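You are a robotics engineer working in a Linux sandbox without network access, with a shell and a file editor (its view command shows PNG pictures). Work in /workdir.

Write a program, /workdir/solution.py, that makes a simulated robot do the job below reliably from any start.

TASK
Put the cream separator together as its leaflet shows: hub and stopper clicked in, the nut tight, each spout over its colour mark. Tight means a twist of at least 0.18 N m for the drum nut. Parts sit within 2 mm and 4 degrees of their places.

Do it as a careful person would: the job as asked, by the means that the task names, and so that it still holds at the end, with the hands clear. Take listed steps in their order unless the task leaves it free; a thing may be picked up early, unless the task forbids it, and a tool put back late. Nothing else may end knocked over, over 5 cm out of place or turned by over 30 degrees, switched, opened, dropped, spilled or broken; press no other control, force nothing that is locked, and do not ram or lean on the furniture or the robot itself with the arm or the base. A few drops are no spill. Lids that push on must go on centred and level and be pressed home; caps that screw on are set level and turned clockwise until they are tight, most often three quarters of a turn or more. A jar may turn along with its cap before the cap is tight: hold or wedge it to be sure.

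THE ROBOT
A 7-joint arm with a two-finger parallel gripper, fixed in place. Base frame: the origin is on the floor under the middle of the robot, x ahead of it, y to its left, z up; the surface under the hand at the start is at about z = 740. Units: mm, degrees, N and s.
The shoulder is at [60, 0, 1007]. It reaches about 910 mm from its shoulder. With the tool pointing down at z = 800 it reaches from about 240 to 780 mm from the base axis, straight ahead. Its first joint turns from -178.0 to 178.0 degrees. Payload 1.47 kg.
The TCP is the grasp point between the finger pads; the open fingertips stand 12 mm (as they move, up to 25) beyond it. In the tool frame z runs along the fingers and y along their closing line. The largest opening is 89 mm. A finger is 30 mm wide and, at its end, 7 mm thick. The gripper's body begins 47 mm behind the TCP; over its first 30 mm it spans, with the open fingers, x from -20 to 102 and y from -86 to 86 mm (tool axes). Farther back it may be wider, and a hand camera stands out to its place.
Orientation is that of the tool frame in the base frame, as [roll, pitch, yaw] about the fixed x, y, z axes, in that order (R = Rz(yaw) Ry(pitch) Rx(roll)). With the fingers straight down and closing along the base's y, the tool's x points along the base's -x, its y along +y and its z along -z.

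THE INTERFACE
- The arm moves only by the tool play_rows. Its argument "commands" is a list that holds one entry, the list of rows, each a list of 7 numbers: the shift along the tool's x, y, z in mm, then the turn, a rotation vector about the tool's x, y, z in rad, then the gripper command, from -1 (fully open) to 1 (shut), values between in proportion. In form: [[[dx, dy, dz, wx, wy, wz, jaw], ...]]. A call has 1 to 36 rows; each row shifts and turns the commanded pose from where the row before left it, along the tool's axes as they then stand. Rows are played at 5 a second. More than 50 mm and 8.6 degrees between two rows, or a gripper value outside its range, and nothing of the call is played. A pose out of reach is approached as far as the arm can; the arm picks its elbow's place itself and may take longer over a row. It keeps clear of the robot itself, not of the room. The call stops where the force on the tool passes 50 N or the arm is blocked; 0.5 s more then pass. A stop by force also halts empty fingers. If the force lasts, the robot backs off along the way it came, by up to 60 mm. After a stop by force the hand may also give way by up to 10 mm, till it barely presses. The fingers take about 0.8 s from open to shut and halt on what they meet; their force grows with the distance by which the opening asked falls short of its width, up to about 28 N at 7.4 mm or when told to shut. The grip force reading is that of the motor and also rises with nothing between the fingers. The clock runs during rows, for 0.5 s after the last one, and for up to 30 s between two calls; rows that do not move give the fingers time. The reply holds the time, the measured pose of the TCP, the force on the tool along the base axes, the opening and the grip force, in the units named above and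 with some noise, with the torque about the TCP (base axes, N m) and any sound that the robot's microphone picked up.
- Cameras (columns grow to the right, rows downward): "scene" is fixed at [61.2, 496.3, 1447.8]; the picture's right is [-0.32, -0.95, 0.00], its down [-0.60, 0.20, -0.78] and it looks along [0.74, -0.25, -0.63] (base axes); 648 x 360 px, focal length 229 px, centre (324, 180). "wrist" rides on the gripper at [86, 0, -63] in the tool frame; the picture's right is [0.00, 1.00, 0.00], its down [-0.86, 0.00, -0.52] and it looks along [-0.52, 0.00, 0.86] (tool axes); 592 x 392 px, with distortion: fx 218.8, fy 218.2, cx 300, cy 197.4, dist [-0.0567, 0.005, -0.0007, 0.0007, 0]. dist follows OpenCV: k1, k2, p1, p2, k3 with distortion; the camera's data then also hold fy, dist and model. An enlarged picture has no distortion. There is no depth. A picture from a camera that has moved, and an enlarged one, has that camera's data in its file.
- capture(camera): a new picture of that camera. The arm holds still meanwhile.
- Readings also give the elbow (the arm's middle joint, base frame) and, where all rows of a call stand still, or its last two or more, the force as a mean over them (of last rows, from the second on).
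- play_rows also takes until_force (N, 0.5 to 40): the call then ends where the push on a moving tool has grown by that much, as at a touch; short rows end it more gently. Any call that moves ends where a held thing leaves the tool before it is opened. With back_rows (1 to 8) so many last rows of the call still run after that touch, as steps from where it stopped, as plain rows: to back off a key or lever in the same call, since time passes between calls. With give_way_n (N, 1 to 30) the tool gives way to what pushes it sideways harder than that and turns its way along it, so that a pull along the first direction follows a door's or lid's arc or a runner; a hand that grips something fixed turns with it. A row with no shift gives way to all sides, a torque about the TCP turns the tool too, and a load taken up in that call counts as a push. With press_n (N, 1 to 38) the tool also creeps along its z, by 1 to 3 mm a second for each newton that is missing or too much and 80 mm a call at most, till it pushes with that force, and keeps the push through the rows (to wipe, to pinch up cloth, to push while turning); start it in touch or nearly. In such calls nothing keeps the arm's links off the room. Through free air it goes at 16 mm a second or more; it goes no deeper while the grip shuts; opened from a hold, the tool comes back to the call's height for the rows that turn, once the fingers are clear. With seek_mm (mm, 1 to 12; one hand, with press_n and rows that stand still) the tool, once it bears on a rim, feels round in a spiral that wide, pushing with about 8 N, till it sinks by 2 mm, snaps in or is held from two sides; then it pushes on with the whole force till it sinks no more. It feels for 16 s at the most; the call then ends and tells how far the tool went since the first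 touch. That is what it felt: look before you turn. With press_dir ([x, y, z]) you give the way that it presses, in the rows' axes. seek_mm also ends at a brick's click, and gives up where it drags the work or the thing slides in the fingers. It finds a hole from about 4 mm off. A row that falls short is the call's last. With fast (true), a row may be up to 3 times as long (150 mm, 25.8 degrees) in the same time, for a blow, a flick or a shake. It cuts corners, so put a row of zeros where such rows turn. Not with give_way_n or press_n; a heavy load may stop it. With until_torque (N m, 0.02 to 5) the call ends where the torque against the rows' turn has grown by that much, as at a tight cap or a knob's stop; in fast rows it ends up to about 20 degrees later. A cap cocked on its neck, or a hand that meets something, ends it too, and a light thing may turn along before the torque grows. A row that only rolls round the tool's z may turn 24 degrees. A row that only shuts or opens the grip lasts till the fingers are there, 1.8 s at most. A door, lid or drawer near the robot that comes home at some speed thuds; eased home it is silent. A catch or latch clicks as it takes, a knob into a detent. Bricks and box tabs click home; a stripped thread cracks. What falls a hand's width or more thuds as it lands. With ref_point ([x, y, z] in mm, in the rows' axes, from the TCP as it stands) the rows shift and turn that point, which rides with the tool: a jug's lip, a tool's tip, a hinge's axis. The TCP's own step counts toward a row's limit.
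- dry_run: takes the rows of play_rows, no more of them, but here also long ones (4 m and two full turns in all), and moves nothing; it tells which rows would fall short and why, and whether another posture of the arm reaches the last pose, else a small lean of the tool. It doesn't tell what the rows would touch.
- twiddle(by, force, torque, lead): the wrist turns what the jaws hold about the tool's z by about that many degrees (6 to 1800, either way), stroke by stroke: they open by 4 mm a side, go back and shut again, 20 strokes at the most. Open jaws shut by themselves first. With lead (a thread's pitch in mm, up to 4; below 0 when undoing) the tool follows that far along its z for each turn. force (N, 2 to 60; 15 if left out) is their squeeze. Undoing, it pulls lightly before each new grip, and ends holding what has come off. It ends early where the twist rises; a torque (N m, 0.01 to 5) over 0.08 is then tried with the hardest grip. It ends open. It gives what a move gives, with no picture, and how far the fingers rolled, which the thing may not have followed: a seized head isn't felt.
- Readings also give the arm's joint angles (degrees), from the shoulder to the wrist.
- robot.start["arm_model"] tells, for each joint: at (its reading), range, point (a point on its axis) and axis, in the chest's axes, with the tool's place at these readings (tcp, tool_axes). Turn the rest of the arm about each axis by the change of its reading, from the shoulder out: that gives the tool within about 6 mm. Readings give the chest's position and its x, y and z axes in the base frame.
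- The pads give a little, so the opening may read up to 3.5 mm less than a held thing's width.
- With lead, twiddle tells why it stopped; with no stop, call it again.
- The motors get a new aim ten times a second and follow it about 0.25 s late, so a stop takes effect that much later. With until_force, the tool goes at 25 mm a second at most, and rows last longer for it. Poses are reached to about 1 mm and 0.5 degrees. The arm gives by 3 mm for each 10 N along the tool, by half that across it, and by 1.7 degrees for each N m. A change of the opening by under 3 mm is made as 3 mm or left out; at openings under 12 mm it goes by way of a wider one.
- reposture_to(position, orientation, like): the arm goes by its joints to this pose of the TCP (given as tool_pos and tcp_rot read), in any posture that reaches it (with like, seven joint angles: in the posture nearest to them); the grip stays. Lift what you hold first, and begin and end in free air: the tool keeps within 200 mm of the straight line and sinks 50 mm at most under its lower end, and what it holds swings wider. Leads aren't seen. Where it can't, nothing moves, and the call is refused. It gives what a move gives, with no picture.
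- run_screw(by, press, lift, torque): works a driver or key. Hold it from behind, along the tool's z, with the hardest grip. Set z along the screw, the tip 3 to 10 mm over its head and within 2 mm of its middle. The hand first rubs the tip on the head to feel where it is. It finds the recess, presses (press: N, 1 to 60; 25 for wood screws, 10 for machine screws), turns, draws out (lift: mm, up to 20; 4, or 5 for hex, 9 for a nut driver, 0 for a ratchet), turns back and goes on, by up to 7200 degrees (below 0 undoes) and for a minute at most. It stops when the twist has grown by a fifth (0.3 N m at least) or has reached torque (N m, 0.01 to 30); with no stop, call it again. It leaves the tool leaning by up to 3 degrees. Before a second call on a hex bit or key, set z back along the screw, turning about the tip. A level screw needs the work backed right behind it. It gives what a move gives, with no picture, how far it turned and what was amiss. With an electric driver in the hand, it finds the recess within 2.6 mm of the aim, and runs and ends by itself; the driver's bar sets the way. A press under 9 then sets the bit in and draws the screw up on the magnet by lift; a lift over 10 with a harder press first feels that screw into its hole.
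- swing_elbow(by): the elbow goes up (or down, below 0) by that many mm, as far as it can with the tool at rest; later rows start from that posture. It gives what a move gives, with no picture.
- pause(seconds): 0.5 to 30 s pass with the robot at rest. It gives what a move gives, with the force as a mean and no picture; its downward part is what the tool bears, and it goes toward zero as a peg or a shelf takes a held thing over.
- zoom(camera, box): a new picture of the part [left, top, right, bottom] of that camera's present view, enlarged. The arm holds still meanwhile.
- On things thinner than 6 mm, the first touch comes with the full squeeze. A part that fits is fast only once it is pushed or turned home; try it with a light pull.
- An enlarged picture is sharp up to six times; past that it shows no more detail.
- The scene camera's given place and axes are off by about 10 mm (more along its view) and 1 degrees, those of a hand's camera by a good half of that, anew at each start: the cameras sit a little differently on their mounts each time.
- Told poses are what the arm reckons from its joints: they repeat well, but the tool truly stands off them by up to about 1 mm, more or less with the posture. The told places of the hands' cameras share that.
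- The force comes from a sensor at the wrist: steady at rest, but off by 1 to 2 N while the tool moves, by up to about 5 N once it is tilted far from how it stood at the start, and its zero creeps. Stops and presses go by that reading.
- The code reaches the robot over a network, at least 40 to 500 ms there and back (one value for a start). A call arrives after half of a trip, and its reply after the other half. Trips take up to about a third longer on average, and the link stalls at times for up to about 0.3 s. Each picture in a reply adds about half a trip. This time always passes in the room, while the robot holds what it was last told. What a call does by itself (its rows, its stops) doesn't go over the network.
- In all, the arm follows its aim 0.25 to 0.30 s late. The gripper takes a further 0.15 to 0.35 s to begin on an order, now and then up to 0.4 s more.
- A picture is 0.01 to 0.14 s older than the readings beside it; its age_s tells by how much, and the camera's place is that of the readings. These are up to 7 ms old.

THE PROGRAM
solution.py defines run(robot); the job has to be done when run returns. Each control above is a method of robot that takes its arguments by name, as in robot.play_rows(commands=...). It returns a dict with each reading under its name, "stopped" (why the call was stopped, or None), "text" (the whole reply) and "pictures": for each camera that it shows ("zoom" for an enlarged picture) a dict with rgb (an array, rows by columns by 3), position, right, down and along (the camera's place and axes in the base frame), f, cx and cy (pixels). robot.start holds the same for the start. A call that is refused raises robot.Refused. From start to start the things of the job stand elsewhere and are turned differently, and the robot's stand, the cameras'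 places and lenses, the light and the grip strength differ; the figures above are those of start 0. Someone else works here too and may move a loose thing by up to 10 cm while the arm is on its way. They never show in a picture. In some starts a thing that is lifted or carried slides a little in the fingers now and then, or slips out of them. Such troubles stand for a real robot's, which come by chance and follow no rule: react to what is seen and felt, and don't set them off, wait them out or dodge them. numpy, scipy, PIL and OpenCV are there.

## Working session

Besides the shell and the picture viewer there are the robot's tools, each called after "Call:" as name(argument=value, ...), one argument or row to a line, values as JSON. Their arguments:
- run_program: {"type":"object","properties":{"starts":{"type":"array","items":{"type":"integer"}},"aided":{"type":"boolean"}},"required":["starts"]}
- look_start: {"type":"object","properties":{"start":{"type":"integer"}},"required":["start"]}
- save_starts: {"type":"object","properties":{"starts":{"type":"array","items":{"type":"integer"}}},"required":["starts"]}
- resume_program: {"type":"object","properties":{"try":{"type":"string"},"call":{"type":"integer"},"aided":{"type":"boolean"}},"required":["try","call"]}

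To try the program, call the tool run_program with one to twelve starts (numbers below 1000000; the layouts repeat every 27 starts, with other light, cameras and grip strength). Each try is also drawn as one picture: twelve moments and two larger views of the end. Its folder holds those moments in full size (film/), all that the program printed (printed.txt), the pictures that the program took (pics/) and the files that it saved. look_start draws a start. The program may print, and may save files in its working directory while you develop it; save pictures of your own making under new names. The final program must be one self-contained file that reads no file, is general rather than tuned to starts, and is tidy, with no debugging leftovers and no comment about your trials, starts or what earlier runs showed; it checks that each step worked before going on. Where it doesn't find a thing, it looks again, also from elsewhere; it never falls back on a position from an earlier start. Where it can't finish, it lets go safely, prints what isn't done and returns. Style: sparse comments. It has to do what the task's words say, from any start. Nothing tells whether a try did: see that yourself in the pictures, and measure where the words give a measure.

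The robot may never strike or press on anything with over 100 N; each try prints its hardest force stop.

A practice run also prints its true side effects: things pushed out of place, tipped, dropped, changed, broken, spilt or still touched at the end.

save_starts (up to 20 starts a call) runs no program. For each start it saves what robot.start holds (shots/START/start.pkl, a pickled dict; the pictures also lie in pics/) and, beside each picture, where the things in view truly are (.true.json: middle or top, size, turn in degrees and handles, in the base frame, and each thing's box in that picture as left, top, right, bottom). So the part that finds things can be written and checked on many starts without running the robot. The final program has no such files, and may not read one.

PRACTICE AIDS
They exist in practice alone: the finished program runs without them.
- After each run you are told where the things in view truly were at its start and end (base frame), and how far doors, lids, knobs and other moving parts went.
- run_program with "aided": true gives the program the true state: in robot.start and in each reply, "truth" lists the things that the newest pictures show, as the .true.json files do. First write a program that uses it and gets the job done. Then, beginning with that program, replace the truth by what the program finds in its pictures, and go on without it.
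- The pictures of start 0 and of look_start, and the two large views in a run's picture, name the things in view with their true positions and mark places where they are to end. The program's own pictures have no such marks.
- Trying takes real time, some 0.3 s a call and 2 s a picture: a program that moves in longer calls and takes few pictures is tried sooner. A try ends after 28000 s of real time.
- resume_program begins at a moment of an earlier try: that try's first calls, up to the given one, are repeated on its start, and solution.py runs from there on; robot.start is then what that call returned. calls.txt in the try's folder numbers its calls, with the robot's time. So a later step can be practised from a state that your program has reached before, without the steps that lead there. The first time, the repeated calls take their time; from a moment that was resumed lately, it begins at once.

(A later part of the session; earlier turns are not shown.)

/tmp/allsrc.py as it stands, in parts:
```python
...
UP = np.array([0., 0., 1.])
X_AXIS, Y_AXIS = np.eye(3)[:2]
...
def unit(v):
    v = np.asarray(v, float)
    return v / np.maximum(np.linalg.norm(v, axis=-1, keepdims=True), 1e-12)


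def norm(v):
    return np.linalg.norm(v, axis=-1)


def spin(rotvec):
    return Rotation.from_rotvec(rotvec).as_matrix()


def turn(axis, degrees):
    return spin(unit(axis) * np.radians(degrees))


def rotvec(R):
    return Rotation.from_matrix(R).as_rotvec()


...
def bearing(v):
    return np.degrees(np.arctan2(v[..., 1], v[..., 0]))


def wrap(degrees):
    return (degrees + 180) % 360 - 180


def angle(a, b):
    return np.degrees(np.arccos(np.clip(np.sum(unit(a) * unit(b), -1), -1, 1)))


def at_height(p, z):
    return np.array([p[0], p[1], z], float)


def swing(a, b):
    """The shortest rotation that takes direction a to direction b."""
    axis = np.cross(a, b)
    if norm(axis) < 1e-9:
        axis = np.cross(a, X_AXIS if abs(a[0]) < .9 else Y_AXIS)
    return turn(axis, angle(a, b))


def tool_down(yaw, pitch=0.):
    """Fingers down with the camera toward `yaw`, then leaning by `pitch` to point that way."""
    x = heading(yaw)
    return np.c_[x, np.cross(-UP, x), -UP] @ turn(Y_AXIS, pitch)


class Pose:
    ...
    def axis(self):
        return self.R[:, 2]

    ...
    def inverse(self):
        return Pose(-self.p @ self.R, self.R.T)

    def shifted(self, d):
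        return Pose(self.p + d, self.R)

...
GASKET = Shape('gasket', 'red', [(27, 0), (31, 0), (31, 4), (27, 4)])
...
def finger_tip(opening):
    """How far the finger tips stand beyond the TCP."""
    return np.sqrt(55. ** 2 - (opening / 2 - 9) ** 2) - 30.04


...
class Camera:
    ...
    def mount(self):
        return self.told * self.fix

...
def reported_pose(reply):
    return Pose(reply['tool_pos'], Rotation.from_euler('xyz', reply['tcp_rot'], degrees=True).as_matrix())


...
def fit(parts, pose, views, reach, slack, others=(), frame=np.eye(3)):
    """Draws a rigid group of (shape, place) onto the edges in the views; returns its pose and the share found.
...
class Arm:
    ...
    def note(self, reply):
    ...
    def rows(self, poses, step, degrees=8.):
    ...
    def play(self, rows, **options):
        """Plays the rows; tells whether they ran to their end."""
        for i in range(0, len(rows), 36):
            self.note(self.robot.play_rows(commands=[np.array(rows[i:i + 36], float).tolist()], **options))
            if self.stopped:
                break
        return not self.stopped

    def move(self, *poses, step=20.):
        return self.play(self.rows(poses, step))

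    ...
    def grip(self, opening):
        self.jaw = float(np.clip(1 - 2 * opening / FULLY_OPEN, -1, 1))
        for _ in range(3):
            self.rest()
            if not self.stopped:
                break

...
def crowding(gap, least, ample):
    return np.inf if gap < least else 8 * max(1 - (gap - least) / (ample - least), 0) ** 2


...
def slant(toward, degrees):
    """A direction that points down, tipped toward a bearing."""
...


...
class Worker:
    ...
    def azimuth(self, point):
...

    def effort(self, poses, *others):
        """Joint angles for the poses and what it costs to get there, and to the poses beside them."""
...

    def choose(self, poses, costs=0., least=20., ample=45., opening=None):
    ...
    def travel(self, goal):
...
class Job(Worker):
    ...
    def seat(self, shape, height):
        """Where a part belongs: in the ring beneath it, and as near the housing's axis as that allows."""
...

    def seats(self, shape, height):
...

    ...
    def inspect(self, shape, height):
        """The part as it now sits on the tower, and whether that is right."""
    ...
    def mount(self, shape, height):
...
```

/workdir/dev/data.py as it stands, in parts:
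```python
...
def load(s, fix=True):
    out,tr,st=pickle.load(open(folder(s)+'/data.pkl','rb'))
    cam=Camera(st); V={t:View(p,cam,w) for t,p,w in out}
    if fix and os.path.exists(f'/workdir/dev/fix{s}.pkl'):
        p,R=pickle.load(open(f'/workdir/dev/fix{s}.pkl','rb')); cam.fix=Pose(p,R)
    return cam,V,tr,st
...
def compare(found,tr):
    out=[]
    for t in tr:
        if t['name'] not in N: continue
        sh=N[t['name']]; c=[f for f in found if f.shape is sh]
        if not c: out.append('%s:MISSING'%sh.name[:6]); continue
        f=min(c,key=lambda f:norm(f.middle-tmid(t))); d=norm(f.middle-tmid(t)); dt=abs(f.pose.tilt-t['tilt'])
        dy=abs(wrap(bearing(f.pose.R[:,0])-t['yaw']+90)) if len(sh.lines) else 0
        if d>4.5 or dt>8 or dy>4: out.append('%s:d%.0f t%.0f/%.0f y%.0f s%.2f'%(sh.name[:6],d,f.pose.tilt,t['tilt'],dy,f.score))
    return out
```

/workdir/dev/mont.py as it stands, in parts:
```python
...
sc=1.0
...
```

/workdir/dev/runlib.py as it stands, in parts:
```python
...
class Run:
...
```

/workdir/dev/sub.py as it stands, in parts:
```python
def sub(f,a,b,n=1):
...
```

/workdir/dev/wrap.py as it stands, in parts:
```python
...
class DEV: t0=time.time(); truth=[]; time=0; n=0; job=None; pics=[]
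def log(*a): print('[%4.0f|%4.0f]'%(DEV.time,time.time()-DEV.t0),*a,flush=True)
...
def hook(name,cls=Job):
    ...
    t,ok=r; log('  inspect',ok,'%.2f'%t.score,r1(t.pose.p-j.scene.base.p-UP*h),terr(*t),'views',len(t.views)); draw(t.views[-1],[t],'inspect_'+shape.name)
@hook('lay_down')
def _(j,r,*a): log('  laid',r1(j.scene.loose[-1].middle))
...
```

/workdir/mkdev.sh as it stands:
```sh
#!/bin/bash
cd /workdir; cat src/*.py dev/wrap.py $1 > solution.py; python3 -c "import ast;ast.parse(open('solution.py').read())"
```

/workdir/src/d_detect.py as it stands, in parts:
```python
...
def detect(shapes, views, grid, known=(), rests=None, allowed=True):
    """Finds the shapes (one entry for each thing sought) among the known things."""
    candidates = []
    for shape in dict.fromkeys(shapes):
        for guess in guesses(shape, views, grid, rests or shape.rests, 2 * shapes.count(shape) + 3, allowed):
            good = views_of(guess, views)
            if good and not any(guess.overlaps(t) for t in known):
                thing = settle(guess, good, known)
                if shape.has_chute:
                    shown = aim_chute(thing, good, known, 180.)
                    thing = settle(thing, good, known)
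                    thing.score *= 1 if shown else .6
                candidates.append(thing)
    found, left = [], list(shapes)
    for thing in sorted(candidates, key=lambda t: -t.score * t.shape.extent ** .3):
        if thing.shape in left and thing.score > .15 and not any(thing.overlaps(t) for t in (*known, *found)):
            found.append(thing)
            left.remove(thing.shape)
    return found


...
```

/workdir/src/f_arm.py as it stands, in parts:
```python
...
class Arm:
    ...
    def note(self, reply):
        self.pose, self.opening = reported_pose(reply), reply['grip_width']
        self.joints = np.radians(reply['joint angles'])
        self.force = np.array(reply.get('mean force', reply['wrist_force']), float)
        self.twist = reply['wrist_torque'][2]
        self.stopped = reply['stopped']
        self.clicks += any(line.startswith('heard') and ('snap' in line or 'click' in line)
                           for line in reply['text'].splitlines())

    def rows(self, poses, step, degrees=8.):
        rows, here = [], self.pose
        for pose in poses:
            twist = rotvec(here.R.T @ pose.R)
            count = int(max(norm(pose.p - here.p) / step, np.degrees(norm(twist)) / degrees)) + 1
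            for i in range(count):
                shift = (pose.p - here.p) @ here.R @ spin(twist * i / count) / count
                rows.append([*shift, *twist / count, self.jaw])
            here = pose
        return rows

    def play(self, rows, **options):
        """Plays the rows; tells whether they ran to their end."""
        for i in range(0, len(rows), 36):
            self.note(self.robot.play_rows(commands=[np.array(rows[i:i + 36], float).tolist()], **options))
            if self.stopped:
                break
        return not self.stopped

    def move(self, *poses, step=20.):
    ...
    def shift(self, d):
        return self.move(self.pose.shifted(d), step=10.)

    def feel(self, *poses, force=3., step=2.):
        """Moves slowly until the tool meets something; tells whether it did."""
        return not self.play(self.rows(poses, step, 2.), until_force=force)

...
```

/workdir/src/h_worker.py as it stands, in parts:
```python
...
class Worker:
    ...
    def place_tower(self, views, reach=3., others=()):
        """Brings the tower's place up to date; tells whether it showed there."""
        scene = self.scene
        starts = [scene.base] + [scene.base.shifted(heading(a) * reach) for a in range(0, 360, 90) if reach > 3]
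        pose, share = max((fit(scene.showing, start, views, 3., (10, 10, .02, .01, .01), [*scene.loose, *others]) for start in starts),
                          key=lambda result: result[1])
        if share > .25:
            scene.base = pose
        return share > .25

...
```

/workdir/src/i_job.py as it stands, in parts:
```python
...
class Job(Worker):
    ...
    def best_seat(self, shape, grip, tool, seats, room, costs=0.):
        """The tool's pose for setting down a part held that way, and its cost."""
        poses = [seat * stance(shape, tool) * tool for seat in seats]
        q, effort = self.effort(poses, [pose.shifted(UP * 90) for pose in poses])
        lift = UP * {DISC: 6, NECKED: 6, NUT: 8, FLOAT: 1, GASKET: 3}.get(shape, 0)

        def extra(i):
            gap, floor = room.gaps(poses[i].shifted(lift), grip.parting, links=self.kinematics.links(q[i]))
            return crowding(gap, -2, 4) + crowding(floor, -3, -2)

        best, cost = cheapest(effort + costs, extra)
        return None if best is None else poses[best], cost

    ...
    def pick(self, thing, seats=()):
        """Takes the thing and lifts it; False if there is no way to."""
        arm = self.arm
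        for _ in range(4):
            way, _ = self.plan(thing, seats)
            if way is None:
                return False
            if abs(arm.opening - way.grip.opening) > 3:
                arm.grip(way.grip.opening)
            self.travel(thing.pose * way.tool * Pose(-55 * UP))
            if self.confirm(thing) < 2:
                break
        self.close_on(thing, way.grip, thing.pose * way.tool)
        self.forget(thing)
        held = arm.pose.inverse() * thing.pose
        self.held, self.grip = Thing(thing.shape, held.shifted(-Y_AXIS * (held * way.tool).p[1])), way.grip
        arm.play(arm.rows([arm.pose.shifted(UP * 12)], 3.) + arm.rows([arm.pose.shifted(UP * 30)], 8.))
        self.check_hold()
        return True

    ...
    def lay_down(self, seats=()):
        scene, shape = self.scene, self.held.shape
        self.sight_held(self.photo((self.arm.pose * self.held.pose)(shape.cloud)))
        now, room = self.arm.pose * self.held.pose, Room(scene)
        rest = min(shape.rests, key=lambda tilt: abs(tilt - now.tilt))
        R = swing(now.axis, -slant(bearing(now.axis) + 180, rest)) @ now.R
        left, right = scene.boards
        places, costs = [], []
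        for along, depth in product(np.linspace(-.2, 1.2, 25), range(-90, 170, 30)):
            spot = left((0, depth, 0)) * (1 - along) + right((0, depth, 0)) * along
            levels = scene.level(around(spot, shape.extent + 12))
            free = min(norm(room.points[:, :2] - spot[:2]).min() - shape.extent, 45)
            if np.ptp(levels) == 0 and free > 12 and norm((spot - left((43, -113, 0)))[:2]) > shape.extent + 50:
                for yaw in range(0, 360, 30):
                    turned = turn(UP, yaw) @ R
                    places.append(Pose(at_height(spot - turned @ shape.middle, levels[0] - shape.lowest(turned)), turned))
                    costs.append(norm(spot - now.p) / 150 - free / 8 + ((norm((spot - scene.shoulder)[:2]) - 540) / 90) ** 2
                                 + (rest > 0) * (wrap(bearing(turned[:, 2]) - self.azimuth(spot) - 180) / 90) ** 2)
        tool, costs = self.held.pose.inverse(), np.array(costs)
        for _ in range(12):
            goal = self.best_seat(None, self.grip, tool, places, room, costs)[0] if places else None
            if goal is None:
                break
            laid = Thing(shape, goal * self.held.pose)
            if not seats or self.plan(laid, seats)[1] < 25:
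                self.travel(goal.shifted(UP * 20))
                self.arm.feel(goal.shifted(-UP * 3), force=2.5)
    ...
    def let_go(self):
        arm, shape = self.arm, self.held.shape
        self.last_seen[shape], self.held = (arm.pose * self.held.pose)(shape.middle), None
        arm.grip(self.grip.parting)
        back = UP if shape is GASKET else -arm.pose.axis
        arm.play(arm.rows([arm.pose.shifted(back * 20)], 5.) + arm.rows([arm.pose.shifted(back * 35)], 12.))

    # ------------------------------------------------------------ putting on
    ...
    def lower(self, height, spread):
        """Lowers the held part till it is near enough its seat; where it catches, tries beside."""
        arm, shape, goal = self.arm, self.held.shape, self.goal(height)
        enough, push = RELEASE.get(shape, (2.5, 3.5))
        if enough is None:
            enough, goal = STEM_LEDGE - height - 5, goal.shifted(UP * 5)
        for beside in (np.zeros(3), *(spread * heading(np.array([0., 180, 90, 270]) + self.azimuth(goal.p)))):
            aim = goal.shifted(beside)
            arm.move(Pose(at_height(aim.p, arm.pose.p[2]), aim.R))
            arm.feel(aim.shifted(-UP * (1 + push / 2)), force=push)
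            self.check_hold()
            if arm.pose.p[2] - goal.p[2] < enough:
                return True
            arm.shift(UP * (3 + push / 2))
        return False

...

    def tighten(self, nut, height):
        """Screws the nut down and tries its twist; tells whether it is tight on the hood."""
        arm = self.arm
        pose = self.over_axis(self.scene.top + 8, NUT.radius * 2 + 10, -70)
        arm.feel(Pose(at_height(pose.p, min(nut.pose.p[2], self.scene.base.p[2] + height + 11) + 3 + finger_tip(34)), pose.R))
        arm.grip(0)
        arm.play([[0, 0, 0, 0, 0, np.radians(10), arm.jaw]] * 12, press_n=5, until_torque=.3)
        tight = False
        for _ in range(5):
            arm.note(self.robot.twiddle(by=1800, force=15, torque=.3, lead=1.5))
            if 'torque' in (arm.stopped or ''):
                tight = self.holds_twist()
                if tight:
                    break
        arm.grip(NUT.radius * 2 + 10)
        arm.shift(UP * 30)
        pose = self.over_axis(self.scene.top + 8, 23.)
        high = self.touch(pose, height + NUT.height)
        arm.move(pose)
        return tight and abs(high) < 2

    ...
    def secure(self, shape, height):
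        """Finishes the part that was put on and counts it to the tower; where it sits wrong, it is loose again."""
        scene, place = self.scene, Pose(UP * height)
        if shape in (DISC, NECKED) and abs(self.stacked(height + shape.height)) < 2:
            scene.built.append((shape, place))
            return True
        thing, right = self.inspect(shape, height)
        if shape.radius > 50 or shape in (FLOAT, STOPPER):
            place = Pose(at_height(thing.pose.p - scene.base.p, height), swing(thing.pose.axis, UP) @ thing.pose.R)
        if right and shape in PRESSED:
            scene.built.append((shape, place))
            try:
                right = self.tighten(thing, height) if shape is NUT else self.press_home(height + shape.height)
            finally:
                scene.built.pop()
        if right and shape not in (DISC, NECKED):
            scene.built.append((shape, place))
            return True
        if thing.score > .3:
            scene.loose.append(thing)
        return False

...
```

```bash
cd /workdir; cat dev/sub.py; cat > /tmp/e.py <<'E'
import sys; sys.path.insert(0,'/workdir/dev')
from sub import sub
# commanded pose tracking
sub('f',"""        self.pose, self.opening = reported_pose(reply), reply['grip_width']
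""","""        self.pose, self.opening = reported_pose(reply), reply['grip_width']
        self.aim = self.pose
""")
sub('f',"rows, here = [], self.pose","rows, here = [], self.aim")
sub('f',"""            self.note(self.robot.play_rows(commands=[np.array(rows[i:i + 36], float).tolist()], **options))
            if self.stopped:
                break
        return not self.stopped
""","""            part, aim = np.array(rows[i:i + 36], float), self.aim
            self.note(self.robot.play_rows(commands=[part.tolist()], **options))
            if self.stopped:
                break
            for row in part:
                aim = aim * Pose(row[:3], spin(row[3:6]))
            # Rows go on from the commanded pose, which the measured one only scatters about.
            off, twist = self.pose.p - aim.p, rotvec(self.pose.R @ aim.R.T)
            if norm(off) < 2.2 and np.degrees(norm(twist)) < 1:
                self.aim = Pose(aim.p + .3 * off, spin(.3 * twist) @ aim.R)
        return not self.stopped
""")
sub('f',"return self.move(self.pose.shifted(d), step=10.)","return self.move(self.aim.shifted(d), step=10.)")
sub('f',"""    def feel(self""","""    def ease_off(self, direction, slowly, then):
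        \"\"\"Moves along a direction, slowly at first.\"\"\"
        near, far = (self.aim.shifted(direction * d) for d in (slowly, then))
        self.play(self.rows([near], slowly / 4) + self.rows([far], 10.))

    def feel(self""")
sub('i',"arm.play(arm.rows([arm.pose.shifted(UP * 12)], 3.) + arm.rows([arm.pose.shifted(UP * 30)], 8.))","arm.ease_off(UP, 12, 30)")
sub('i',"""        back = UP if shape is GASKET else -arm.pose.axis
        arm.play(arm.rows([arm.pose.shifted(back * 20)], 5.) + arm.rows([arm.pose.shifted(back * 35)], 12.))
""","""        arm.ease_off(UP if shape is GASKET else -arm.pose.axis, 20, 35)
""")
sub('i',"arm.move(Pose(at_height(aim.p, arm.pose.p[2]), aim.R))","arm.move(Pose(at_height(aim.p, arm.aim.p[2]), aim.R))")
# the camera has to look down on the seat
sub('i',"""        q, effort = self.effort(poses, [pose.shifted(UP * 90) for pose in poses])
""","""        q, effort = self.effort(poses, [pose.shifted(UP * 90) for pose in poses])
        if shape:
            slope = angle(poses[0](self.camera.mount.p) - seats[0].p, UP)
            effort += crowding(85 - slope, 0, 30)
""")
# laying down in any of its rests
sub('i',"""        rest = min(shape.rests, key=lambda tilt: abs(tilt - now.tilt))
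        R = swing(now.axis, -slant(bearing(now.axis) + 180, rest)) @ now.R
        left, right = scene.boards
""","""        own, (left, right) = self.held.pose, scene.boards
        back = unit(own.axis * own.axis[2] - UP + 1e-6 * X_AXIS)
        lies = [swing(own.axis * np.cos(a) + back * np.sin(a), UP) @ own.R for a in np.radians(shape.rests)]
""")
sub('i',"""                for yaw in range(0, 360, 30):
                    turned = turn(UP, yaw) @ R
""","""                for (rest, R), yaw in product(zip(shape.rests, lies), range(0, 360, 30)):
                    turned = turn(UP, yaw) @ R
""")
sub('i',"""                                 + (rest > 0) * (wrap(bearing(turned[:, 2]) - self.azimuth(spot) - 180) / 90) ** 2)
        tool, costs = self.held.pose.inverse(), np.array(costs)""","""                                 + (rest > 0) * (3 + (wrap(bearing(turned[:, 2]) - self.azimuth(spot)) / 90) ** 2))
        tool, costs = own.inverse(), np.array(costs)""")
# tower tracking
sub('h',"""        pose, share = max((fit(scene.showing, start, views, 3., (10, 10, .02, .01, .01), [*scene.loose, *others]) for start in starts),
                          key=lambda result: result[1])""","""        slack = (10, 10, .02, .01, .01) if reach > 3 else (.6, .6, .03, .01, .01)
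        pose, share = max((fit(scene.showing, start, views, 3., slack, [*scene.loose, *others]) for start in starts),
                          key=lambda result: result[1])""")
sub('h',"""        if share > .25:
            scene.base = pose""","""        if share > .25:
            scene.base = Pose(at_height(pose.p, scene.base.p[2]))""")
# plausibility
sub('d',"""                candidates.append(thing)
""","""                if min(abs(thing.pose.tilt - rest) for rest in rests or shape.rests) < 50:
                    candidates.append(thing)
""")
# centring the gasket
sub('i',"""    def tighten(self""","""    def centre_gasket(self, gasket):
        \"\"\"Pinches the gasket and the hub's flange beneath it into line, leaning to pass the stem.\"\"\"
        arm, opening, point = self.arm, 2 * GASKET.radius + 12, self.seat(GASKET, 94).p
        along = bearing(gasket.pose.p - point)
        ways = list(product((0, -15, 15, -30, 30), (-90, 90), (36, 42)))
        poses = [Pose(point, tool_down(along + off + side, lean)) * Pose(UP * (5 - finger_tip(opening)))
                 for off, side, lean in ways]
        pose = self.choose(poses, np.array([(off / 12) ** 2 for off, _, _ in ways]), 0., 4., opening)
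        arm.grip(opening)
        self.travel(pose.shifted(UP * 35))
        if not arm.feel(pose, step=3.):
            arm.grip(2 * GASKET.radius + .5)
            arm.grip(opening)
        arm.ease_off(UP, 20, 45)

    def tighten(self""")
sub('i',"""        thing, right = self.inspect(shape, height)
        if shape.radius > 50""","""        thing, right = self.inspect(shape, height)
        for _ in range(4 * (shape is GASKET)):
            if not .9 < norm((thing.pose.p - self.seat(shape, height).p)[:2]) < 7:
                break
            self.centre_gasket(thing)
            thing, right = self.inspect(shape, height)
        if shape.radius > 50""")
sub('w',"@hook('lay_down')","@hook('centre_gasket')\ndef _(j,r,*a): log('  pinched')\n@hook('lay_down')")
E
python3 /tmp/e.py; sed -i 's/len(sh.lines)/sh.has_chute/' dev/data.py; ./mkdev.sh
```

```text
def sub(f,a,b,n=1):
    f={'a':'a_geom','b':'b_shapes','c':'c_vision','d':'d_detect','e':'e_scene','f':'f_arm','g':'g_grips','h':'h_worker','i':'i_job','j':'j_check','w':'../dev/wrap'}.get(f,f)
    f='/workdir/src/'+f+'.py'
    s=open(f).read(); assert s.count(a)==n,(f,a,s.count(a)); open(f,'w').write(s.replace(a,b))
```

```bash
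cd /workdir; python3 - <<'E'
import sys; sys.path.insert(0,'/workdir/dev')
from sub import sub
sub('f',"""                self.aim = Pose(aim.p + .3 * off, spin(.3 * twist) @ aim.R)""","""                share = .3 * (np.abs(part[:, :3]).sum() > 2)
                self.aim = Pose(aim.p + share * off, spin(share * twist) @ aim.R)""")
from data import *
cam,V,tr,st=load(3); print(list(V)); print(type(tr),len(tr),tr[0]); print(glob.glob('/workdir/dev/fix*'))
E
```

```text
['sv100', 'sv75', 'sv45', 'sv15', 'sv-15', 'sv-45', 'h0', 'h1', 'h2', 'h3', 'h4', 'h5']
<class 'list'> 16 {'name': 'separator housing', 'centre': [421.0, 381.0, 790.0], 'size': [152.0, 153.0, 100.0], 'yaw': 50.0, 'tilt': 0, 'foot_top_z': [740.0, 840.0]}
['/workdir/dev/fix6.pkl', '/workdir/dev/fix5.pkl', '/workdir/dev/fix.pkl', '/workdir/dev/fix1.pkl', '/workdir/dev/fix11.pkl', '/workdir/dev/fix12.pkl', '/workdir/dev/fix9.pkl', '/workdir/dev/fix14.pkl', '/workdir/dev/fix13.pkl', '/workdir/dev/fix0.pkl', '/workdir/dev/fix4.pkl', '/workdir/dev/fix8.pkl', '/workdir/dev/fix2.pkl', '/workdir/dev/fix10.pkl', '/workdir/dev/fix7.pkl', '/workdir/dev/fix3.pkl']
```

```bash
cd /workdir; python3 - <<'E'
import sys; sys.path.insert(0,'/workdir/dev')
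from sub import sub
sub('w',"def log(*a): print('[%4.0f|%4.0f]'%(DEV.time,time.time()-DEV.t0),*a,flush=True)",
"""import builtins
def log(*a):
    with open('log.txt','a') as f: builtins.print('[%4.0f|%3d]'%(DEV.time,DEV.n),*a,file=f)
def print(*a):
    log('!!',*a)
    if not a[0].startswith(('Trying','Laying')): builtins.print(a[0][:90])""")
sub('w',"except Exception: traceback.print_exc()","except Exception: log(traceback.format_exc())")
sub('w',"except Exception: traceback.print_exc(file=__import__('sys').stdout)","except Exception: log(traceback.format_exc()); builtins.print('CRASH')")
sub('w',"log('end, calls',DEV.n)","log('end, real %.0f s'%(time.time()-DEV.t0))")
E
cat > dev/lg <<'E'
#!/bin/bash
# lg RUN [from] [to]: log lines between calls
awk -F'[][|]' -v a=${2:-0} -v b=${3:-99999} '!/^\[/ || ($3+0>=a && $3+0<=b)' /workdir/runs/$1*/log.txt | sed 's/ q \[.*//; s/^\[ *[0-9]*| */[/; s/, /,/g; s/  */ /g' | cut -c1-${W:-140}
E
cat > dev/sm <<'E'
#!/bin/bash
# sm RUN...: troubles only
for r in "$@"; do for d in /workdir/runs/$r*; do echo "## $(basename $d) mounted $(grep -c MOUNTED $d/log.txt)"; grep -E '!!|FAILED|False|None|laid|pinched|search|Error|end, real|left the|thud|crack|passed|blocked' $d/log.txt | sed 's/^\[ *[0-9]*| */[/; s/, /,/g; s/  */ /g' | cut -c1-${W:-130} | head -${N:-25}; done; done
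E
chmod +x dev/lg dev/sm; ./mkdev.sh
```

```text
(no output)
```

Call:
run_program(
  starts=[20,1,3],
  aided=true,
)

```text
start 20: the program ran to its end; ended at 764 s after 413 calls; force stops 1, the hardest at 50 N; side effects: none; picture: runs/034_start20/film.png
truly, at the start (base frame, mm): separator housing middle [435.0, -27.0, 790.0], turned -88.0 degrees; rubber gasket middle [330.0, 200.0, 760.0], turned -91.0 degrees; cone disc middle [432.0, 370.0, 767.0], turned -90.0 degrees; cone disc middle [370.0, 290.0, 759.0], turned 76.0 degrees; cone disc middle [431.0, 198.0, 767.0], turned -90.0 degrees; cone disc middle [430.0, 112.0, 767.0], turned -90.0 degrees; cone disc middle [357.0, 150.0, 759.0], turned 134.0 degrees; long necked disc middle [264.0, 266.0, 758.0], turned -140.0 degrees; drum hood middle [541.0, 211.0, 777.0], turned -90.0 degrees; skim milk spout middle [351.0, -225.0, 771.0], turned 48.0 degrees; cream spout middle [324.0, -386.0, 771.0], turned -10.0 degrees; float chamber middle [601.0, 356.0, 765.0], turned 69.0 degrees; hollow float middle [473.0, -483.0, 754.0], turned 1.0 degrees; milk bowl middle [601.0, -207.0, 781.0], turned -90.0 degrees; drum hub middle [540.0, 116.0, 790.0], turned -90.0 degrees; drum nut middle [280.0, 64.0, 751.0], turned -168.0 degrees
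truly, at the end (base frame, mm): separator housing middle [435.0, -27.0, 790.0], turned -88.0 degrees; rubber gasket middle [434.0, -27.0, 834.0], turned -132.0 degrees; cone disc middle [434.0, -27.0, 854.0], turned -160.0 degrees; cone disc middle [368.0, 287.0, 759.0], turned 88.0 degrees; cone disc middle [434.0, -27.0, 849.0], turned -140.0 degrees; cone disc middle [434.0, -27.0, 844.0], turned -119.0 degrees; cone disc middle [371.0, 151.0, 759.0], turned 129.0 degrees; long necked disc middle [263.0, 266.0, 758.0], turned -140.0 degrees; drum hood middle [541.0, 211.0, 777.0], turned -90.0 degrees; skim milk spout middle [351.0, -225.0, 771.0], turned 48.0 degrees; cream spout middle [324.0, -386.0, 771.0], turned -10.0 degrees; float chamber middle [601.0, 362.0, 764.0], turned 68.0 degrees; hollow float middle [473.0, -483.0, 754.0], turned 1.0 degrees; milk bowl middle [601.0, -207.0, 781.0], turned -90.0 degrees; drum hub middle [434.0, -27.0, 864.0], turned -126.0 degrees; drum nut middle [280.0, 63.0, 751.0], turned -169.0 degrees
Stopped: the cone disc could not be put on. Not put on: cone disc, cone disc, long necked

start 1: the program ran to its end; ended at 239 s after 91 calls; force stops 0; side effects: sep hub is still touched; picture: runs/034_start1/film.png
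truly, at the start (base frame, mm): separator housing middle [516.0, -34.0, 790.0], turned -91.0 degrees; rubber gasket middle [390.0, 211.0, 760.0], turned -92.0 degrees; cone disc middle [488.0, 429.0, 756.0], turned 9.0 degrees; cone disc middle [432.0, 287.0, 759.0], turned 18.0 degrees; cone disc middle [490.0, 208.0, 767.0], turned -92.0 degrees; cone disc middle [487.0, 122.0, 767.0], turned -92.0 degrees; cone disc middle [333.0, 400.0, 755.0], turned -23.0 degrees; long necked disc middle [333.0, 246.0, 760.0], turned 51.0 degrees; drum hood middle [630.0, 218.0, 777.0], turned 22.0 degrees; skim milk spout middle [397.0, -234.0, 771.0], turned 48.0 degrees; cream spout middle [367.0, -394.0, 771.0], turned -10.0 degrees; float chamber middle [638.0, 397.0, 764.0], turned 108.0 degrees; hollow float middle [482.0, -490.0, 755.0], turned -85.0 degrees; milk bowl middle [602.0, -220.0, 783.0], turned -89.0 degrees; drum hub middle [649.0, 108.0, 765.0], turned 117.0 degrees; drum nut middle [327.0, 134.0, 752.0], turned 107.0 degrees
truly, at the end (base frame, mm): separator housing middle [516.0, -34.0, 790.0], turned -91.0 degrees; rubber gasket middle [390.0, 211.0, 760.0], turned -92.0 degrees; cone disc middle [488.0, 429.0, 756.0], turned 9.0 degrees; cone disc middle [432.0, 287.0, 759.0], turned 18.0 degrees; cone disc middle [490.0, 208.0, 767.0], turned -92.0 degrees; cone disc middle [487.0, 122.0, 767.0], turned -92.0 degrees; cone disc middle [333.0, 400.0, 755.0], turned -23.0 degrees; long necked disc middle [333.0, 246.0, 760.0], turned 51.0 degrees; drum hood middle [630.0, 218.0, 777.0], turned 22.0 degrees; skim milk spout middle [397.0, -234.0, 771.0], turned 48.0 degrees; cream spout middle [367.0, -394.0, 771.0], turned -10.0 degrees; float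 chamber middle [638.0, 397.0, 764.0], turned 108.0 degrees; hollow float middle [482.0, -490.0, 755.0], turned -85.0 degrees; milk bowl middle [602.0, -220.0, 783.0], turned -89.0 degrees; drum hub middle [523.0, -34.0, 1067.0], turned 147.0 degrees; drum nut middle [327.0, 134.0, 752.0], turned 107.0 degrees
Stopped: there is no room to lay down the hub. Not put on: hub, gasket, cone disc, cone di

start 3: the program ran to its end; ended at 219 s after 77 calls; force stops 0; side effects: sep hub is still touched; picture: runs/034_start3/film.png
truly, at the start (base frame, mm): separator housing middle [421.0, 381.0, 790.0], turned 50.0 degrees; rubber gasket middle [153.0, 451.0, 760.0], turned -46.0 degrees; cone disc middle [143.0, 652.0, 759.0], turned -82.0 degrees; cone disc middle [2.0, 546.0, 759.0], turned -64.0 degrees; cone disc middle [194.0, 540.0, 759.0], turned 116.0 degrees; cone disc middle [285.0, 458.0, 767.0], turned -46.0 degrees; cone disc middle [26.0, 627.0, 757.0], turned 42.0 degrees; long necked disc middle [250.0, 596.0, 762.0], turned 121.0 degrees; drum hood middle [341.0, 640.0, 777.0], turned -142.0 degrees; skim milk spout middle [493.0, 155.0, 771.0], turned 94.0 degrees; cream spout middle [589.0, 23.0, 771.0], turned 36.0 degrees; float chamber middle [277.0, 727.0, 765.0], turned -137.0 degrees; hollow float middle [822.0, 174.0, 756.0], turned -10.0 degrees; milk bowl middle [665.0, 291.0, 783.0], turned 49.0 degrees; drum hub middle [396.0, 576.0, 764.0], turned 73.0 degrees; drum nut middle [235.0, 323.0, 746.0], turned -16.0 degrees
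truly, at the end (base frame, mm): separator housing middle [421.0, 381.0, 790.0], turned 50.0 degrees; rubber gasket middle [153.0, 451.0, 760.0], turned -46.0 degrees; cone disc middle [143.0, 652.0, 759.0], turned -82.0 degrees; cone disc middle [2.0, 546.0, 759.0], turned -64.0 degrees; cone disc middle [194.0, 540.0, 759.0], turned 116.0 degrees; cone disc middle [285.0, 458.0, 767.0], turned -46.0 degrees; cone disc middle [26.0, 627.0, 757.0], turned 42.0 degrees; long necked disc middle [250.0, 596.0, 762.0], turned 121.0 degrees; drum hood middle [341.0, 640.0, 777.0], turned -142.0 degrees; skim milk spout middle [493.0, 155.0, 771.0], turned 94.0 degrees; cream spout middle [589.0, 23.0, 771.0], turned 36.0 degrees; float chamber middle [277.0, 727.0, 765.0], turned -137.0 degrees; hollow float middle [822.0, 174.0, 756.0], turned -10.0 degrees; milk bowl middle [665.0, 291.0, 783.0], turned 49.0 degrees; drum hub middle [396.0, 576.0, 866.0], turned 73.0 degrees; milk stopper middle [703.0, 150.0, 760.0], turned -27.0 degrees
Stopped: there is no room to lay down the hub. Not put on: hub, gasket, cone disc, cone di
```

```bash
cd /workdir; dev/lg 034_start20 110 | grep -v 'tower True' | head -90; dev/lg 034_start1 63 | tail -22;  dev/lg 034_start3 60 | tail -14
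```

```text
[110] confirm gasket moved 2.2 0.89 err [-0.9,0.1,0.0] tilt 0.0/0
[110] plan gasket cost 6.8 w 8.8 lean 0 tool tilt 0 [352.3,213.5,782.8]
[112] confirm gasket moved 0.3 0.88 err [-0.6,-0.1,-0.0] tilt 0.0/0
[117] gripped w 8.0 short 0.8
[120] held 0.74 shift [0.9,0.1,0.5] turn 0.9 err [-1.4,-0.3,-0.1] tilt 27.8/28
[122] held 0.72 shift [0.0,-0.0,-0.0] turn 0.1 err [-1.6,0.1,-0.3] tilt 27.9/28
[125] lowered True [[-0.2,1.2,-0.3]] F [-0.2,-0.3,0.5] w 8.0
[128] inspect True 0.68 [-0.2,0.9,-0.4] err [-1.4,0.4,-0.4] tilt 0.7/0 views 1
[135] pinched
[139] inspect True 0.76 [0.1,0.6,0.0] err [-0.1,0.4,0.1] tilt 0.0/0 views 2
[139] == MOUNTED gasket 92 call 139
[139] plan cone disc cost 4.7 w 50 lean 8 tool tilt 8 [430.6,114.5,780.6]
[142] confirm cone disc moved 1.3 0.80 err [-0.8,-0.0,0.0] tilt 0.0/0
[146] gripped w 50.0 short -3.2
[149] held 0.79 shift [1.1,-0.4,-1.7] turn 3.5 err [-2.2,-0.3,1.4] tilt 3.2/3
[151] held 0.74 shift [-0.1,-0.1,0.1] turn 0.2 err [-1.9,-1.1,0.9] tilt 0.3/1
[165] lowered True [[0.6,-0.2,56.3],[1.2,-0.1,56.5],[-1.1,-0.2,55.7],[-0.4,1.8,57.5],[0.4,-1.8,35.9]] F [-0.3,-0.2,0.1] w 50.0
[173] touch 112.0 -0.1
[174] == MOUNTED cone disc 94 call 174
[174] plan cone disc cost 2.6 w 50 lean 12 tool tilt 12 [429.6,197.8,782.1]
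[177] confirm cone disc moved 1.9 0.79 err [-0.9,0.4,0.0] tilt 0.0/0
[181] gripped w 50.0 short -2.0
[184] held 0.80 shift [2.2,-0.3,-0.6] turn 1.2 err [-1.3,-0.7,1.5] tilt 1.2/1
[186] held 0.75 shift [-0.0,-0.0,-0.0] turn 0.1 err [-1.8,-1.3,0.9] tilt 0.1/1
[201] lowered False [[0.3,-0.7,51.1],[1.4,-0.1,52.1],[-0.5,-0.4,51.1],[-0.2,0.6,52.6],[0.1,-0.7,51.1]] F [-0.5,-0.5,0.1] w 50.0
[204] held 0.77 shift [-0.1,0.0,-0.1] turn 0.8 err [-1.6,-0.9,1.3] tilt 0.8/2
[219] lowered False [[0.3,-0.9,51.1],[1.2,-0.3,51.8],[-0.4,0.0,51.8],[0.0,0.5,52.3],[-0.2,-0.5,50.8]] F [-0.5,-0.4,-0.1] w 50.0
[222] held 0.81 shift [-0.1,0.0,-0.0] turn 0.6 err [-1.4,-1.0,1.2] tilt 0.7/2
[236] lowered True [[0.4,-0.4,51.5],[2.7,0.3,52.8],[-1.8,-0.4,51.9],[-0.4,2.4,52.9],[0.8,-2.2,31.3]] F [-0.8,-0.2,0.5] w 50.0
[244] touch 117.0 +0.1
[245] == MOUNTED cone disc 99 call 245
[245] plan cone disc cost 2.2 w 50 lean 8 tool tilt 7 [430.0,372.6,781.7]
[248] confirm cone disc moved 1.6 0.86 err [-0.9,-0.4,1.0] tilt 0.9/0
[252] gripped w 48.0 short -2.6
[255] held 0.77 shift [1.5,-0.2,0.4] turn 1.1 err [-1.8,-0.4,1.0] tilt 1.3/1
[257] held 0.77 shift [-0.1,-0.1,0.0] turn 0.3 err [-1.4,-1.1,1.1] tilt 0.3/1
[271] lowered True [[0.6,0.3,46.8],[1.6,-0.4,46.6],[-0.5,-0.3,46.1],[0.3,1.0,47.4],[0.3,-1.1,26.4]] F [-0.2,-0.3,0.0] w 48.0
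[279] touch 122.0 -0.9
[280] == MOUNTED cone disc 104 call 280
[280] plan cone disc cost 7.2 w 50 lean 12 tool tilt 11 [355.6,149.8,774.4]
[284] confirm cone disc moved 2.3 0.81 err [-0.2,0.2,0.0] tilt 0.0/0
[284] plan cone disc cost 6.9 w 50 lean 12 tool tilt 12 [352.3,147.6,775.2]
[286] confirm cone disc moved 0.3 0.82 err [0.2,0.2,0.0] tilt 0.0/0
[290] !! Trying again: the fingers did not get round the cone disc.
[295] search ['cone disc'] [('cone disc',[356.4,151.0,759.0],'0.54','err [-0.6,1.0,0.0] tilt 0.0/0')]
[295] plan cone disc cost 9.2 w 50 lean 12 tool tilt 12 [355.0,145.9,775.2]
[298] confirm cone disc moved 1.0 0.82 err [-0.4,-0.0,0.0] tilt 0.0/0
[303] . play_rows 303 stopped in row 1: the held thing left the tool; the commanded pose is [] [361.4,152.9,793.8] F [-1.4,0.8,15.7] w 0.0
[306] !! Trying again: the fingers did not get round the cone disc.
[311] search ['cone disc'] [('cone disc',[363.8,147.8,759.0],'0.56','err [-1.2,0.8,-0.0] tilt 0.0/0')]
[311] plan cone disc cost 9.6 w 50 lean 12 tool tilt 12 [358.7,149.2,775.2]
[314] confirm cone disc moved 1.2 0.82 err [-0.9,-0.3,0.0] tilt 0.0/0
[318] !! Trying again: the fingers did not get round the cone disc.
[323] search ['cone disc'] [('cone disc',[363.5,147.9,759.0],'0.54','err [-1.5,0.9,0.0] tilt 0.0/0')]
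[323] plan cone disc cost 10.3 w 50 lean 12 tool tilt 12 [364.9,142.8,775.2]
[326] confirm cone disc moved 1.1 0.79 err [-1.1,-0.1,0.0] tilt 0.0/0
[331] gripped w 46.4 short 4.7
[332] . play_rows 332 stopped in row 7: the held thing left the tool; the commanded pose is [] [365.3,141.6,801.4] F [-0.1,-0.6,0.1] w 0.0
[332] !! Trying again: the cone disc slipped out of the fingers.
[337] search ['cone disc'] [('cone disc',[366.2,146.2,759.0],'0.57','err [-0.8,1.2,0.0] tilt 0.0/0')]
[337] plan cone disc cost 10.2 w 50 lean 12 tool tilt 12 [367.5,141.1,775.2]
[340] confirm cone disc moved 1.0 0.80 err [-0.4,0.3,0.0] tilt 0.0/0
[347] !! Trying again: the fingers did not get round the cone disc.
[352] search ['cone disc'] [('cone disc',[370.3,146.3,759.0],'0.53','err [-0.7,1.3,0.0] tilt 0.0/0')]
[352] plan cone disc cost 9.9 w 50 lean 12 tool tilt 12 [366.6,150.0,775.2]
[356] confirm cone disc moved 1.7 0.86 err [-0.0,-0.3,0.0] tilt 0.0/0
[361] gripped w 46.8 short 4.4
[362] . play_rows 362 stopped in row 6: the held thing left the tool; the commanded pose is [] [369.1,148.1,795.0] F [-0.9,-2.7,6.7] w 0.0
[362] !! Trying again: the cone disc slipped out of the fingers.
[367] search ['cone disc'] [('cone disc',[567.0,244.0,766.0],'0.74','err [197.0,-46.0,7.0] tilt 20.5/0')]
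[367] plan cone disc cost 11.3 w 50 lean 12 tool tilt 17 [567.0,253.4,780.2]
[372] confirm FAILED 0.03 err [199.9,-46.1,9.9] tilt 35.1/0
[372] !! Trying again: the cone disc is not where it was.
[377] search ['cone disc'] [('cone disc',[366.2,149.0,756.0],'0.67','err [-4.8,-1.0,-3.0] tilt 0.6/0')]
[377] plan cone disc cost 4.7 w 50 lean 8 tool tilt 8 [363.2,291.9,774.4]
[380] confirm cone disc moved 0.9 0.76 err [-0.3,-0.4,0.0] tilt 0.0/0
[385] . play_rows 385 stopped in row 1: the force on the tool passed its limit at 50 N (the [] [369.7,292.1,790.5] F [0.8,1.0,5.6] w 25.2
[388] !! Trying again: the fingers did not get round the cone disc.
[393] search ['cone disc'] [('cone disc',[370.4,149.0,759.0],'0.58','err [-0.6,-2.0,0.0] tilt 0.0/0')]
[393] plan cone disc cost 12.9 w 50 lean 4 tool tilt 4 [368.5,148.4,773.6]
[396] confirm cone disc moved 1.5 0.80 err [-0.6,-0.5,0.0] tilt 0.0/0
[400] !! Trying again: the fingers did not get round the cone disc.
[405] search ['cone disc'] [('cone disc',[369.4,151.2,759.0],'0.51','err [-1.6,0.2,0.0] tilt 0.0/0')]
[405] plan cone disc cost 11.9 w 50 lean 4 tool tilt 4 [368.0,149.8,773.6]
[408] confirm cone disc moved 1.2 0.77 err [-0.4,-0.1,0.0] tilt 0.0/0
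[412] !! Trying again: the fingers did not get round the cone disc.
[412] !! Stopped: the cone disc could not be put on. Not put on: cone disc,cone disc,long necked disc,hood,nut,skim milk spout,cream spout,f
[413] end,real 789 s
[69] gripped w 17.9 short 0.0
[72] held 0.63 shift [0.8,-0.0,-0.6] turn 0.7 err [-0.9,0.2,0.2] tilt 0.7/0
[72] tower False 0.00 [515.1,-33.3,739.8] err [-0.9,0.7,-0.2] tilt 0.0/0
[74] tower True 0.15 [514.2,-33.6,739.8] err [-1.8,0.4,-0.2] tilt 0.0/0
[76] held 0.62 shift [0.5,0.1,-0.4] turn 0.5 err [-0.6,-0.7,0.7] tilt 0.8/0
[76] tower False 0.00 [514.2,-33.6,739.8] err [-1.8,0.4,-0.2] tilt 0.0/0
[78] tower True 0.20 [514.0,-33.2,739.8] err [-2.0,0.8,-0.2] tilt 0.0/0
[80] held 0.62 shift [-0.4,0.1,0.3] turn 0.5 err [-0.2,-0.3,0.4] tilt 0.7/1
[80] tower False 0.00 [514.0,-33.2,739.8] err [-2.0,0.8,-0.2] tilt 0.0/0
[82] tower True 0.18 [514.4,-33.0,739.8] err [-1.6,1.0,-0.2] tilt 0.0/0
[84] held 0.59 shift [-0.6,0.3,0.5] turn 0.4 err [-0.8,-0.0,0.2] tilt 0.3/1
[84] tower False 0.00 [514.4,-33.0,739.8] err [-1.6,1.0,-0.2] tilt 0.0/0
[86] tower True 0.17 [514.0,-33.6,739.8] err [-2.0,0.4,-0.2] tilt 0.0/0
[87] held 0.63 shift [0.2,-0.1,-0.2] turn 0.2 err [0.5,0.7,0.2] tilt 89.1/89
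[87] !! Stopped: there is no room to lay down the hub. Not put on: hub,gasket,cone disc,cone disc,cone disc,cone disc,cone disc,long necked 
[88] held 0.64 shift [-0.3,-0.1,0.3] turn 0.4 err [0.2,0.8,-0.1] tilt 89.4/89
[88] !! Laying down: there is no room to lay down the hub.
[89] held 0.63 shift [0.1,-0.0,-0.1] turn 0.1 err [0.3,0.8,-0.0] tilt 89.4/89
[89] !! Laying down: there is no room to lay down the hub.
[90] held 0.64 shift [-0.1,-0.1,0.1] turn 0.1 err [0.3,0.8,-0.1] tilt 89.5/89
[90] !! Laying down: there is no room to lay down the hub.
[91] end,real 267 s
[63] cone disc [25.4,627.7,758.4] 0.40 err [-0.6,0.7,1.4] tilt 14.5/20
[63] plan hub None
[63] plan hub cost 2.1 w 16 lean 126 tool tilt 11 [411.8,591.0,770.1]
[67] confirm hub moved 0.4 0.67 err [1.1,-1.3,-0.4] tilt 115.1/115
[71] gripped w 17.3 short -0.5
[73] held 0.60 shift [-4.7,-0.0,2.2] turn 6.2 err [-2.4,-4.9,-2.9] tilt 121.3/115
[73] !! Stopped: there is no room to lay down the hub. Not put on: hub,gasket,cone disc,cone disc,cone disc,cone disc,cone disc,long necked 
[74] held 0.45 shift [-2.3,0.1,1.0] turn 4.2 err [-3.8,-6.5,-4.3] tilt 117.1/115
[74] !! Laying down: there is no room to lay down the hub.
[75] held 0.59 shift [-0.7,0.1,0.4] turn 1.6 err [-4.0,-7.1,-4.8] tilt 118.4/115
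[75] !! Laying down: there is no room to lay down the hub.
[76] held 0.55 shift [-0.2,0.2,0.1] turn 3.1 err [-4.1,-7.3,-4.9] tilt 115.4/115
[76] !! Laying down: there is no room to lay down the hub.
[77] end,real 227 s
```

```bash
cd /workdir; cat > /tmp/a.py <<'E'
import sys; sys.path.insert(0,'/workdir/dev')
from runlib import *
r=Run('034_start20')
for n,k,ap,aR,gp,gR,ep,eR,F,st in r.d['moves']:
    if 286<=n<=290 or 298<=n<=304 or 326<=n<=331 or 396<=n<=400: print(n,k,'go',np.round(gp-ap,1),'end',ep,'err',np.round(ep-gp,1),F,(st or '')[:400 if n<304 else 20])
E
python3 /tmp/a.py; grep -E 'gripped|plan cone|plan long' runs/030_start20/printed.txt | cut -c1-110| head -20; python3 dev/mont.py /tmp/m.png 2 @0.8 runs/034_start1/o072_tower.jpg runs/034_start1/o074_tower.jpg runs/034_start20/o286*.jpg runs/034_start20/o186*.jpg
```

```text
287 feel go [ -8.5  -4.6 -47.2] end [352.9 148.5 782.5] err [-0.9  0.2  0.4] [-0.2 -0.7  0.1] 
288 move go [ 0.9 -0.2 -0.4] end [353.5 148.6 782.1] err [-0.3  0.3  0. ] [-0.3 -0.6  0.1] 
289 feel go [-1.4 -1.3 -9.7] end [353.6 148.6 782.1] err [1.5 1.3 9.7] [-0.2 -0.6  0. ] stopped in row 2: the force on the tool changed by as much as was asked; the commanded pose now lies on the row's line, as far along as the tool got
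290 move go [ 9.9  5.7 53.8] end [363.8 153.8 835.8] err [ 0.3 -0.5 -0.1] [-0.2 -0.4  0. ] 
299 feel go [ -2.  -10.2 -46.6] end [354.6 145.6 781.9] err [-1.1 -0.6 -0.2] [-0.2 -0.4  0.2] 
300 move go [1.1 0.6 0.2] end [354.7 145.8 782.2] err [-1.  -0.4  0.1] [-0.3 -0.4  0.2] 
301 feel go [ 0.4 -1.5 -9.8] end [354.4 144.3 774.1] err [-0.7  0.   1.7] [-0.5 -0.6  0.8] stopped in row 9: the force on the tool changed by as much as was asked; the commanded pose now lies on the row's line, as far along as the tool got
302 move go [0.1 0.3 1.4] end [354.6 144.5 775.2] err [ 0.1 -0.1 -0.3] [-0.3 -0.6  0.2] 
327 feel go [  3.4 -10.5 -47.3] end [364.9 142.2 782.2] err [-0.  -1.   0.1] [-0.1 -0.5  0.3] 
328 move go [ 0.   1.  -0.1] end [364.9 142.4 782.5] err [-0.  -0.8  0.4] [-0.1 -0.6  0.2] 
329 feel go [  0.6  -1.2 -10.1] end [364.8 141.2 774.4] err [-0.7 -0.   2. ] [-0.2 -0.5  0.5] stopped in row 9: th
330 move go [-0.1  0.3  1.4] end [365.5 141.8 775.5] err [ 0.8  0.3 -0.3] [-0.2 -0.6  0.4] 
397 feel go [ -3.3   0.8 -47.9] end [368.  149.8 781. ] err [-0.9 -0.3  0.4] [ 0.  -0.9  0.3] 
398 move go [ 0.9  0.3 -0.4] end [368.2 149.9 781.3] err [-0.7 -0.2  0.7] [ 0.  -0.7  0.3] 
399 feel go [  0.1   0.  -10.6] end [368.5 150.2 779.9] err [0.2 0.3 9.2] [-0.1 -0.8  0.4] stopped in row 4: th
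400 move go [ 3.7  1.  54.9] end [372.4 150.4 835.2] err [ 0.2 -0.8  0.4] [-0.1 -0.7  0. ] 
[ 173| 177]   gripped w 17.6 short -0.2 q [63, 25, -42, 121, -9, 44, 105]
[ 241| 244]   gripped w 8.0 short 0.7 q [92, 3, -55, 151, 5, 28, 93]
[ 267| 278]   plan cone disc cost 4.3 w 50 lean 12 tool tilt 12 [428.4, 112.4, 781.3] q [16, 11, 0, 136, 4, 44
[ 276| 285]   plan cone disc cost 3.4 w 50 lean 12 tool tilt 12 [428.5, 112.3, 780.2] q [17, 12, 0, 135, 1, 45
[ 287| 293]   gripped w 48.0 short -3.0 q [62, 17, -44, 135, 17, 46, -11]
[ 323| 324]   plan cone disc cost 2.7 w 50 lean 8 tool tilt 8 [432.2, 198.7, 779.5] q [27, 15, 0, 132, 6, 41, 
[ 329| 330]   plan cone disc cost 2.2 w 50 lean 8 tool tilt 8 [432.2, 199.1, 779.4] q [27, 15, 0, 131, 3, 41, 
[ 341| 337]   gripped w 48.4 short -1.9 q [58, 18, -30, 131, 16, 42, 1]
[ 378| 377]   plan cone disc cost 2.1 w 50 lean 8 tool tilt 8 [433.0, 371.1, 780.1] q [44, 30, 0, 107, 5, 50, 
[ 386| 385]   plan cone disc cost 2.0 w 50 lean 8 tool tilt 8 [433.0, 371.2, 779.4] q [44, 30, 0, 107, 5, 50, 
[ 398| 394]   gripped w 48.0 short -2.5 q [54, 31, -11, 108, 13, 50, 20]
[ 435| 432]   plan cone disc cost 7.3 w 50 lean 12 tool tilt 12 [351.9, 147.7, 775.2] q [27, 4, 0, 148, -1, 41
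[ 440| 437]   plan cone disc cost 7.0 w 50 lean 12 tool tilt 12 [351.8, 147.5, 775.2] q [27, 4, 0, 148, -1, 41
[ 459| 462]   plan cone disc cost 9.3 w 50 lean 12 tool tilt 12 [353.7, 146.0, 775.2] q [29, 3, 0, 149, -10, 3
[ 467| 468]   plan cone disc cost 7.9 w 50 lean 12 tool tilt 12 [353.9, 145.3, 775.2] q [29, 3, 0, 149, -10, 3
[ 479| 482]   gripped w 48.4 short 0.7 q [60, 3, -30, 149, -7, 39, -25]
[ 519| 528]   plan cone disc cost 3.7 w 50 lean 8 tool tilt 8 [363.9, 287.0, 774.4] q [43, 15, 0, 132, 3, 40, 
[ 526| 534]   plan cone disc cost 3.6 w 50 lean 8 tool tilt 8 [364.0, 286.8, 774.4] q [43, 15, 0, 132, 3, 40, 
[ 538| 551]   gripped w 48.4 short 0.9 q [59, 16, -16, 132, 9, 40, 6]
[ 582| 603]   plan long necked disc cost 8.0 w 24.6 lean 20 tool tilt 18 [253.1, 265.1, 791.8] q [60, 2, 0, 14
```

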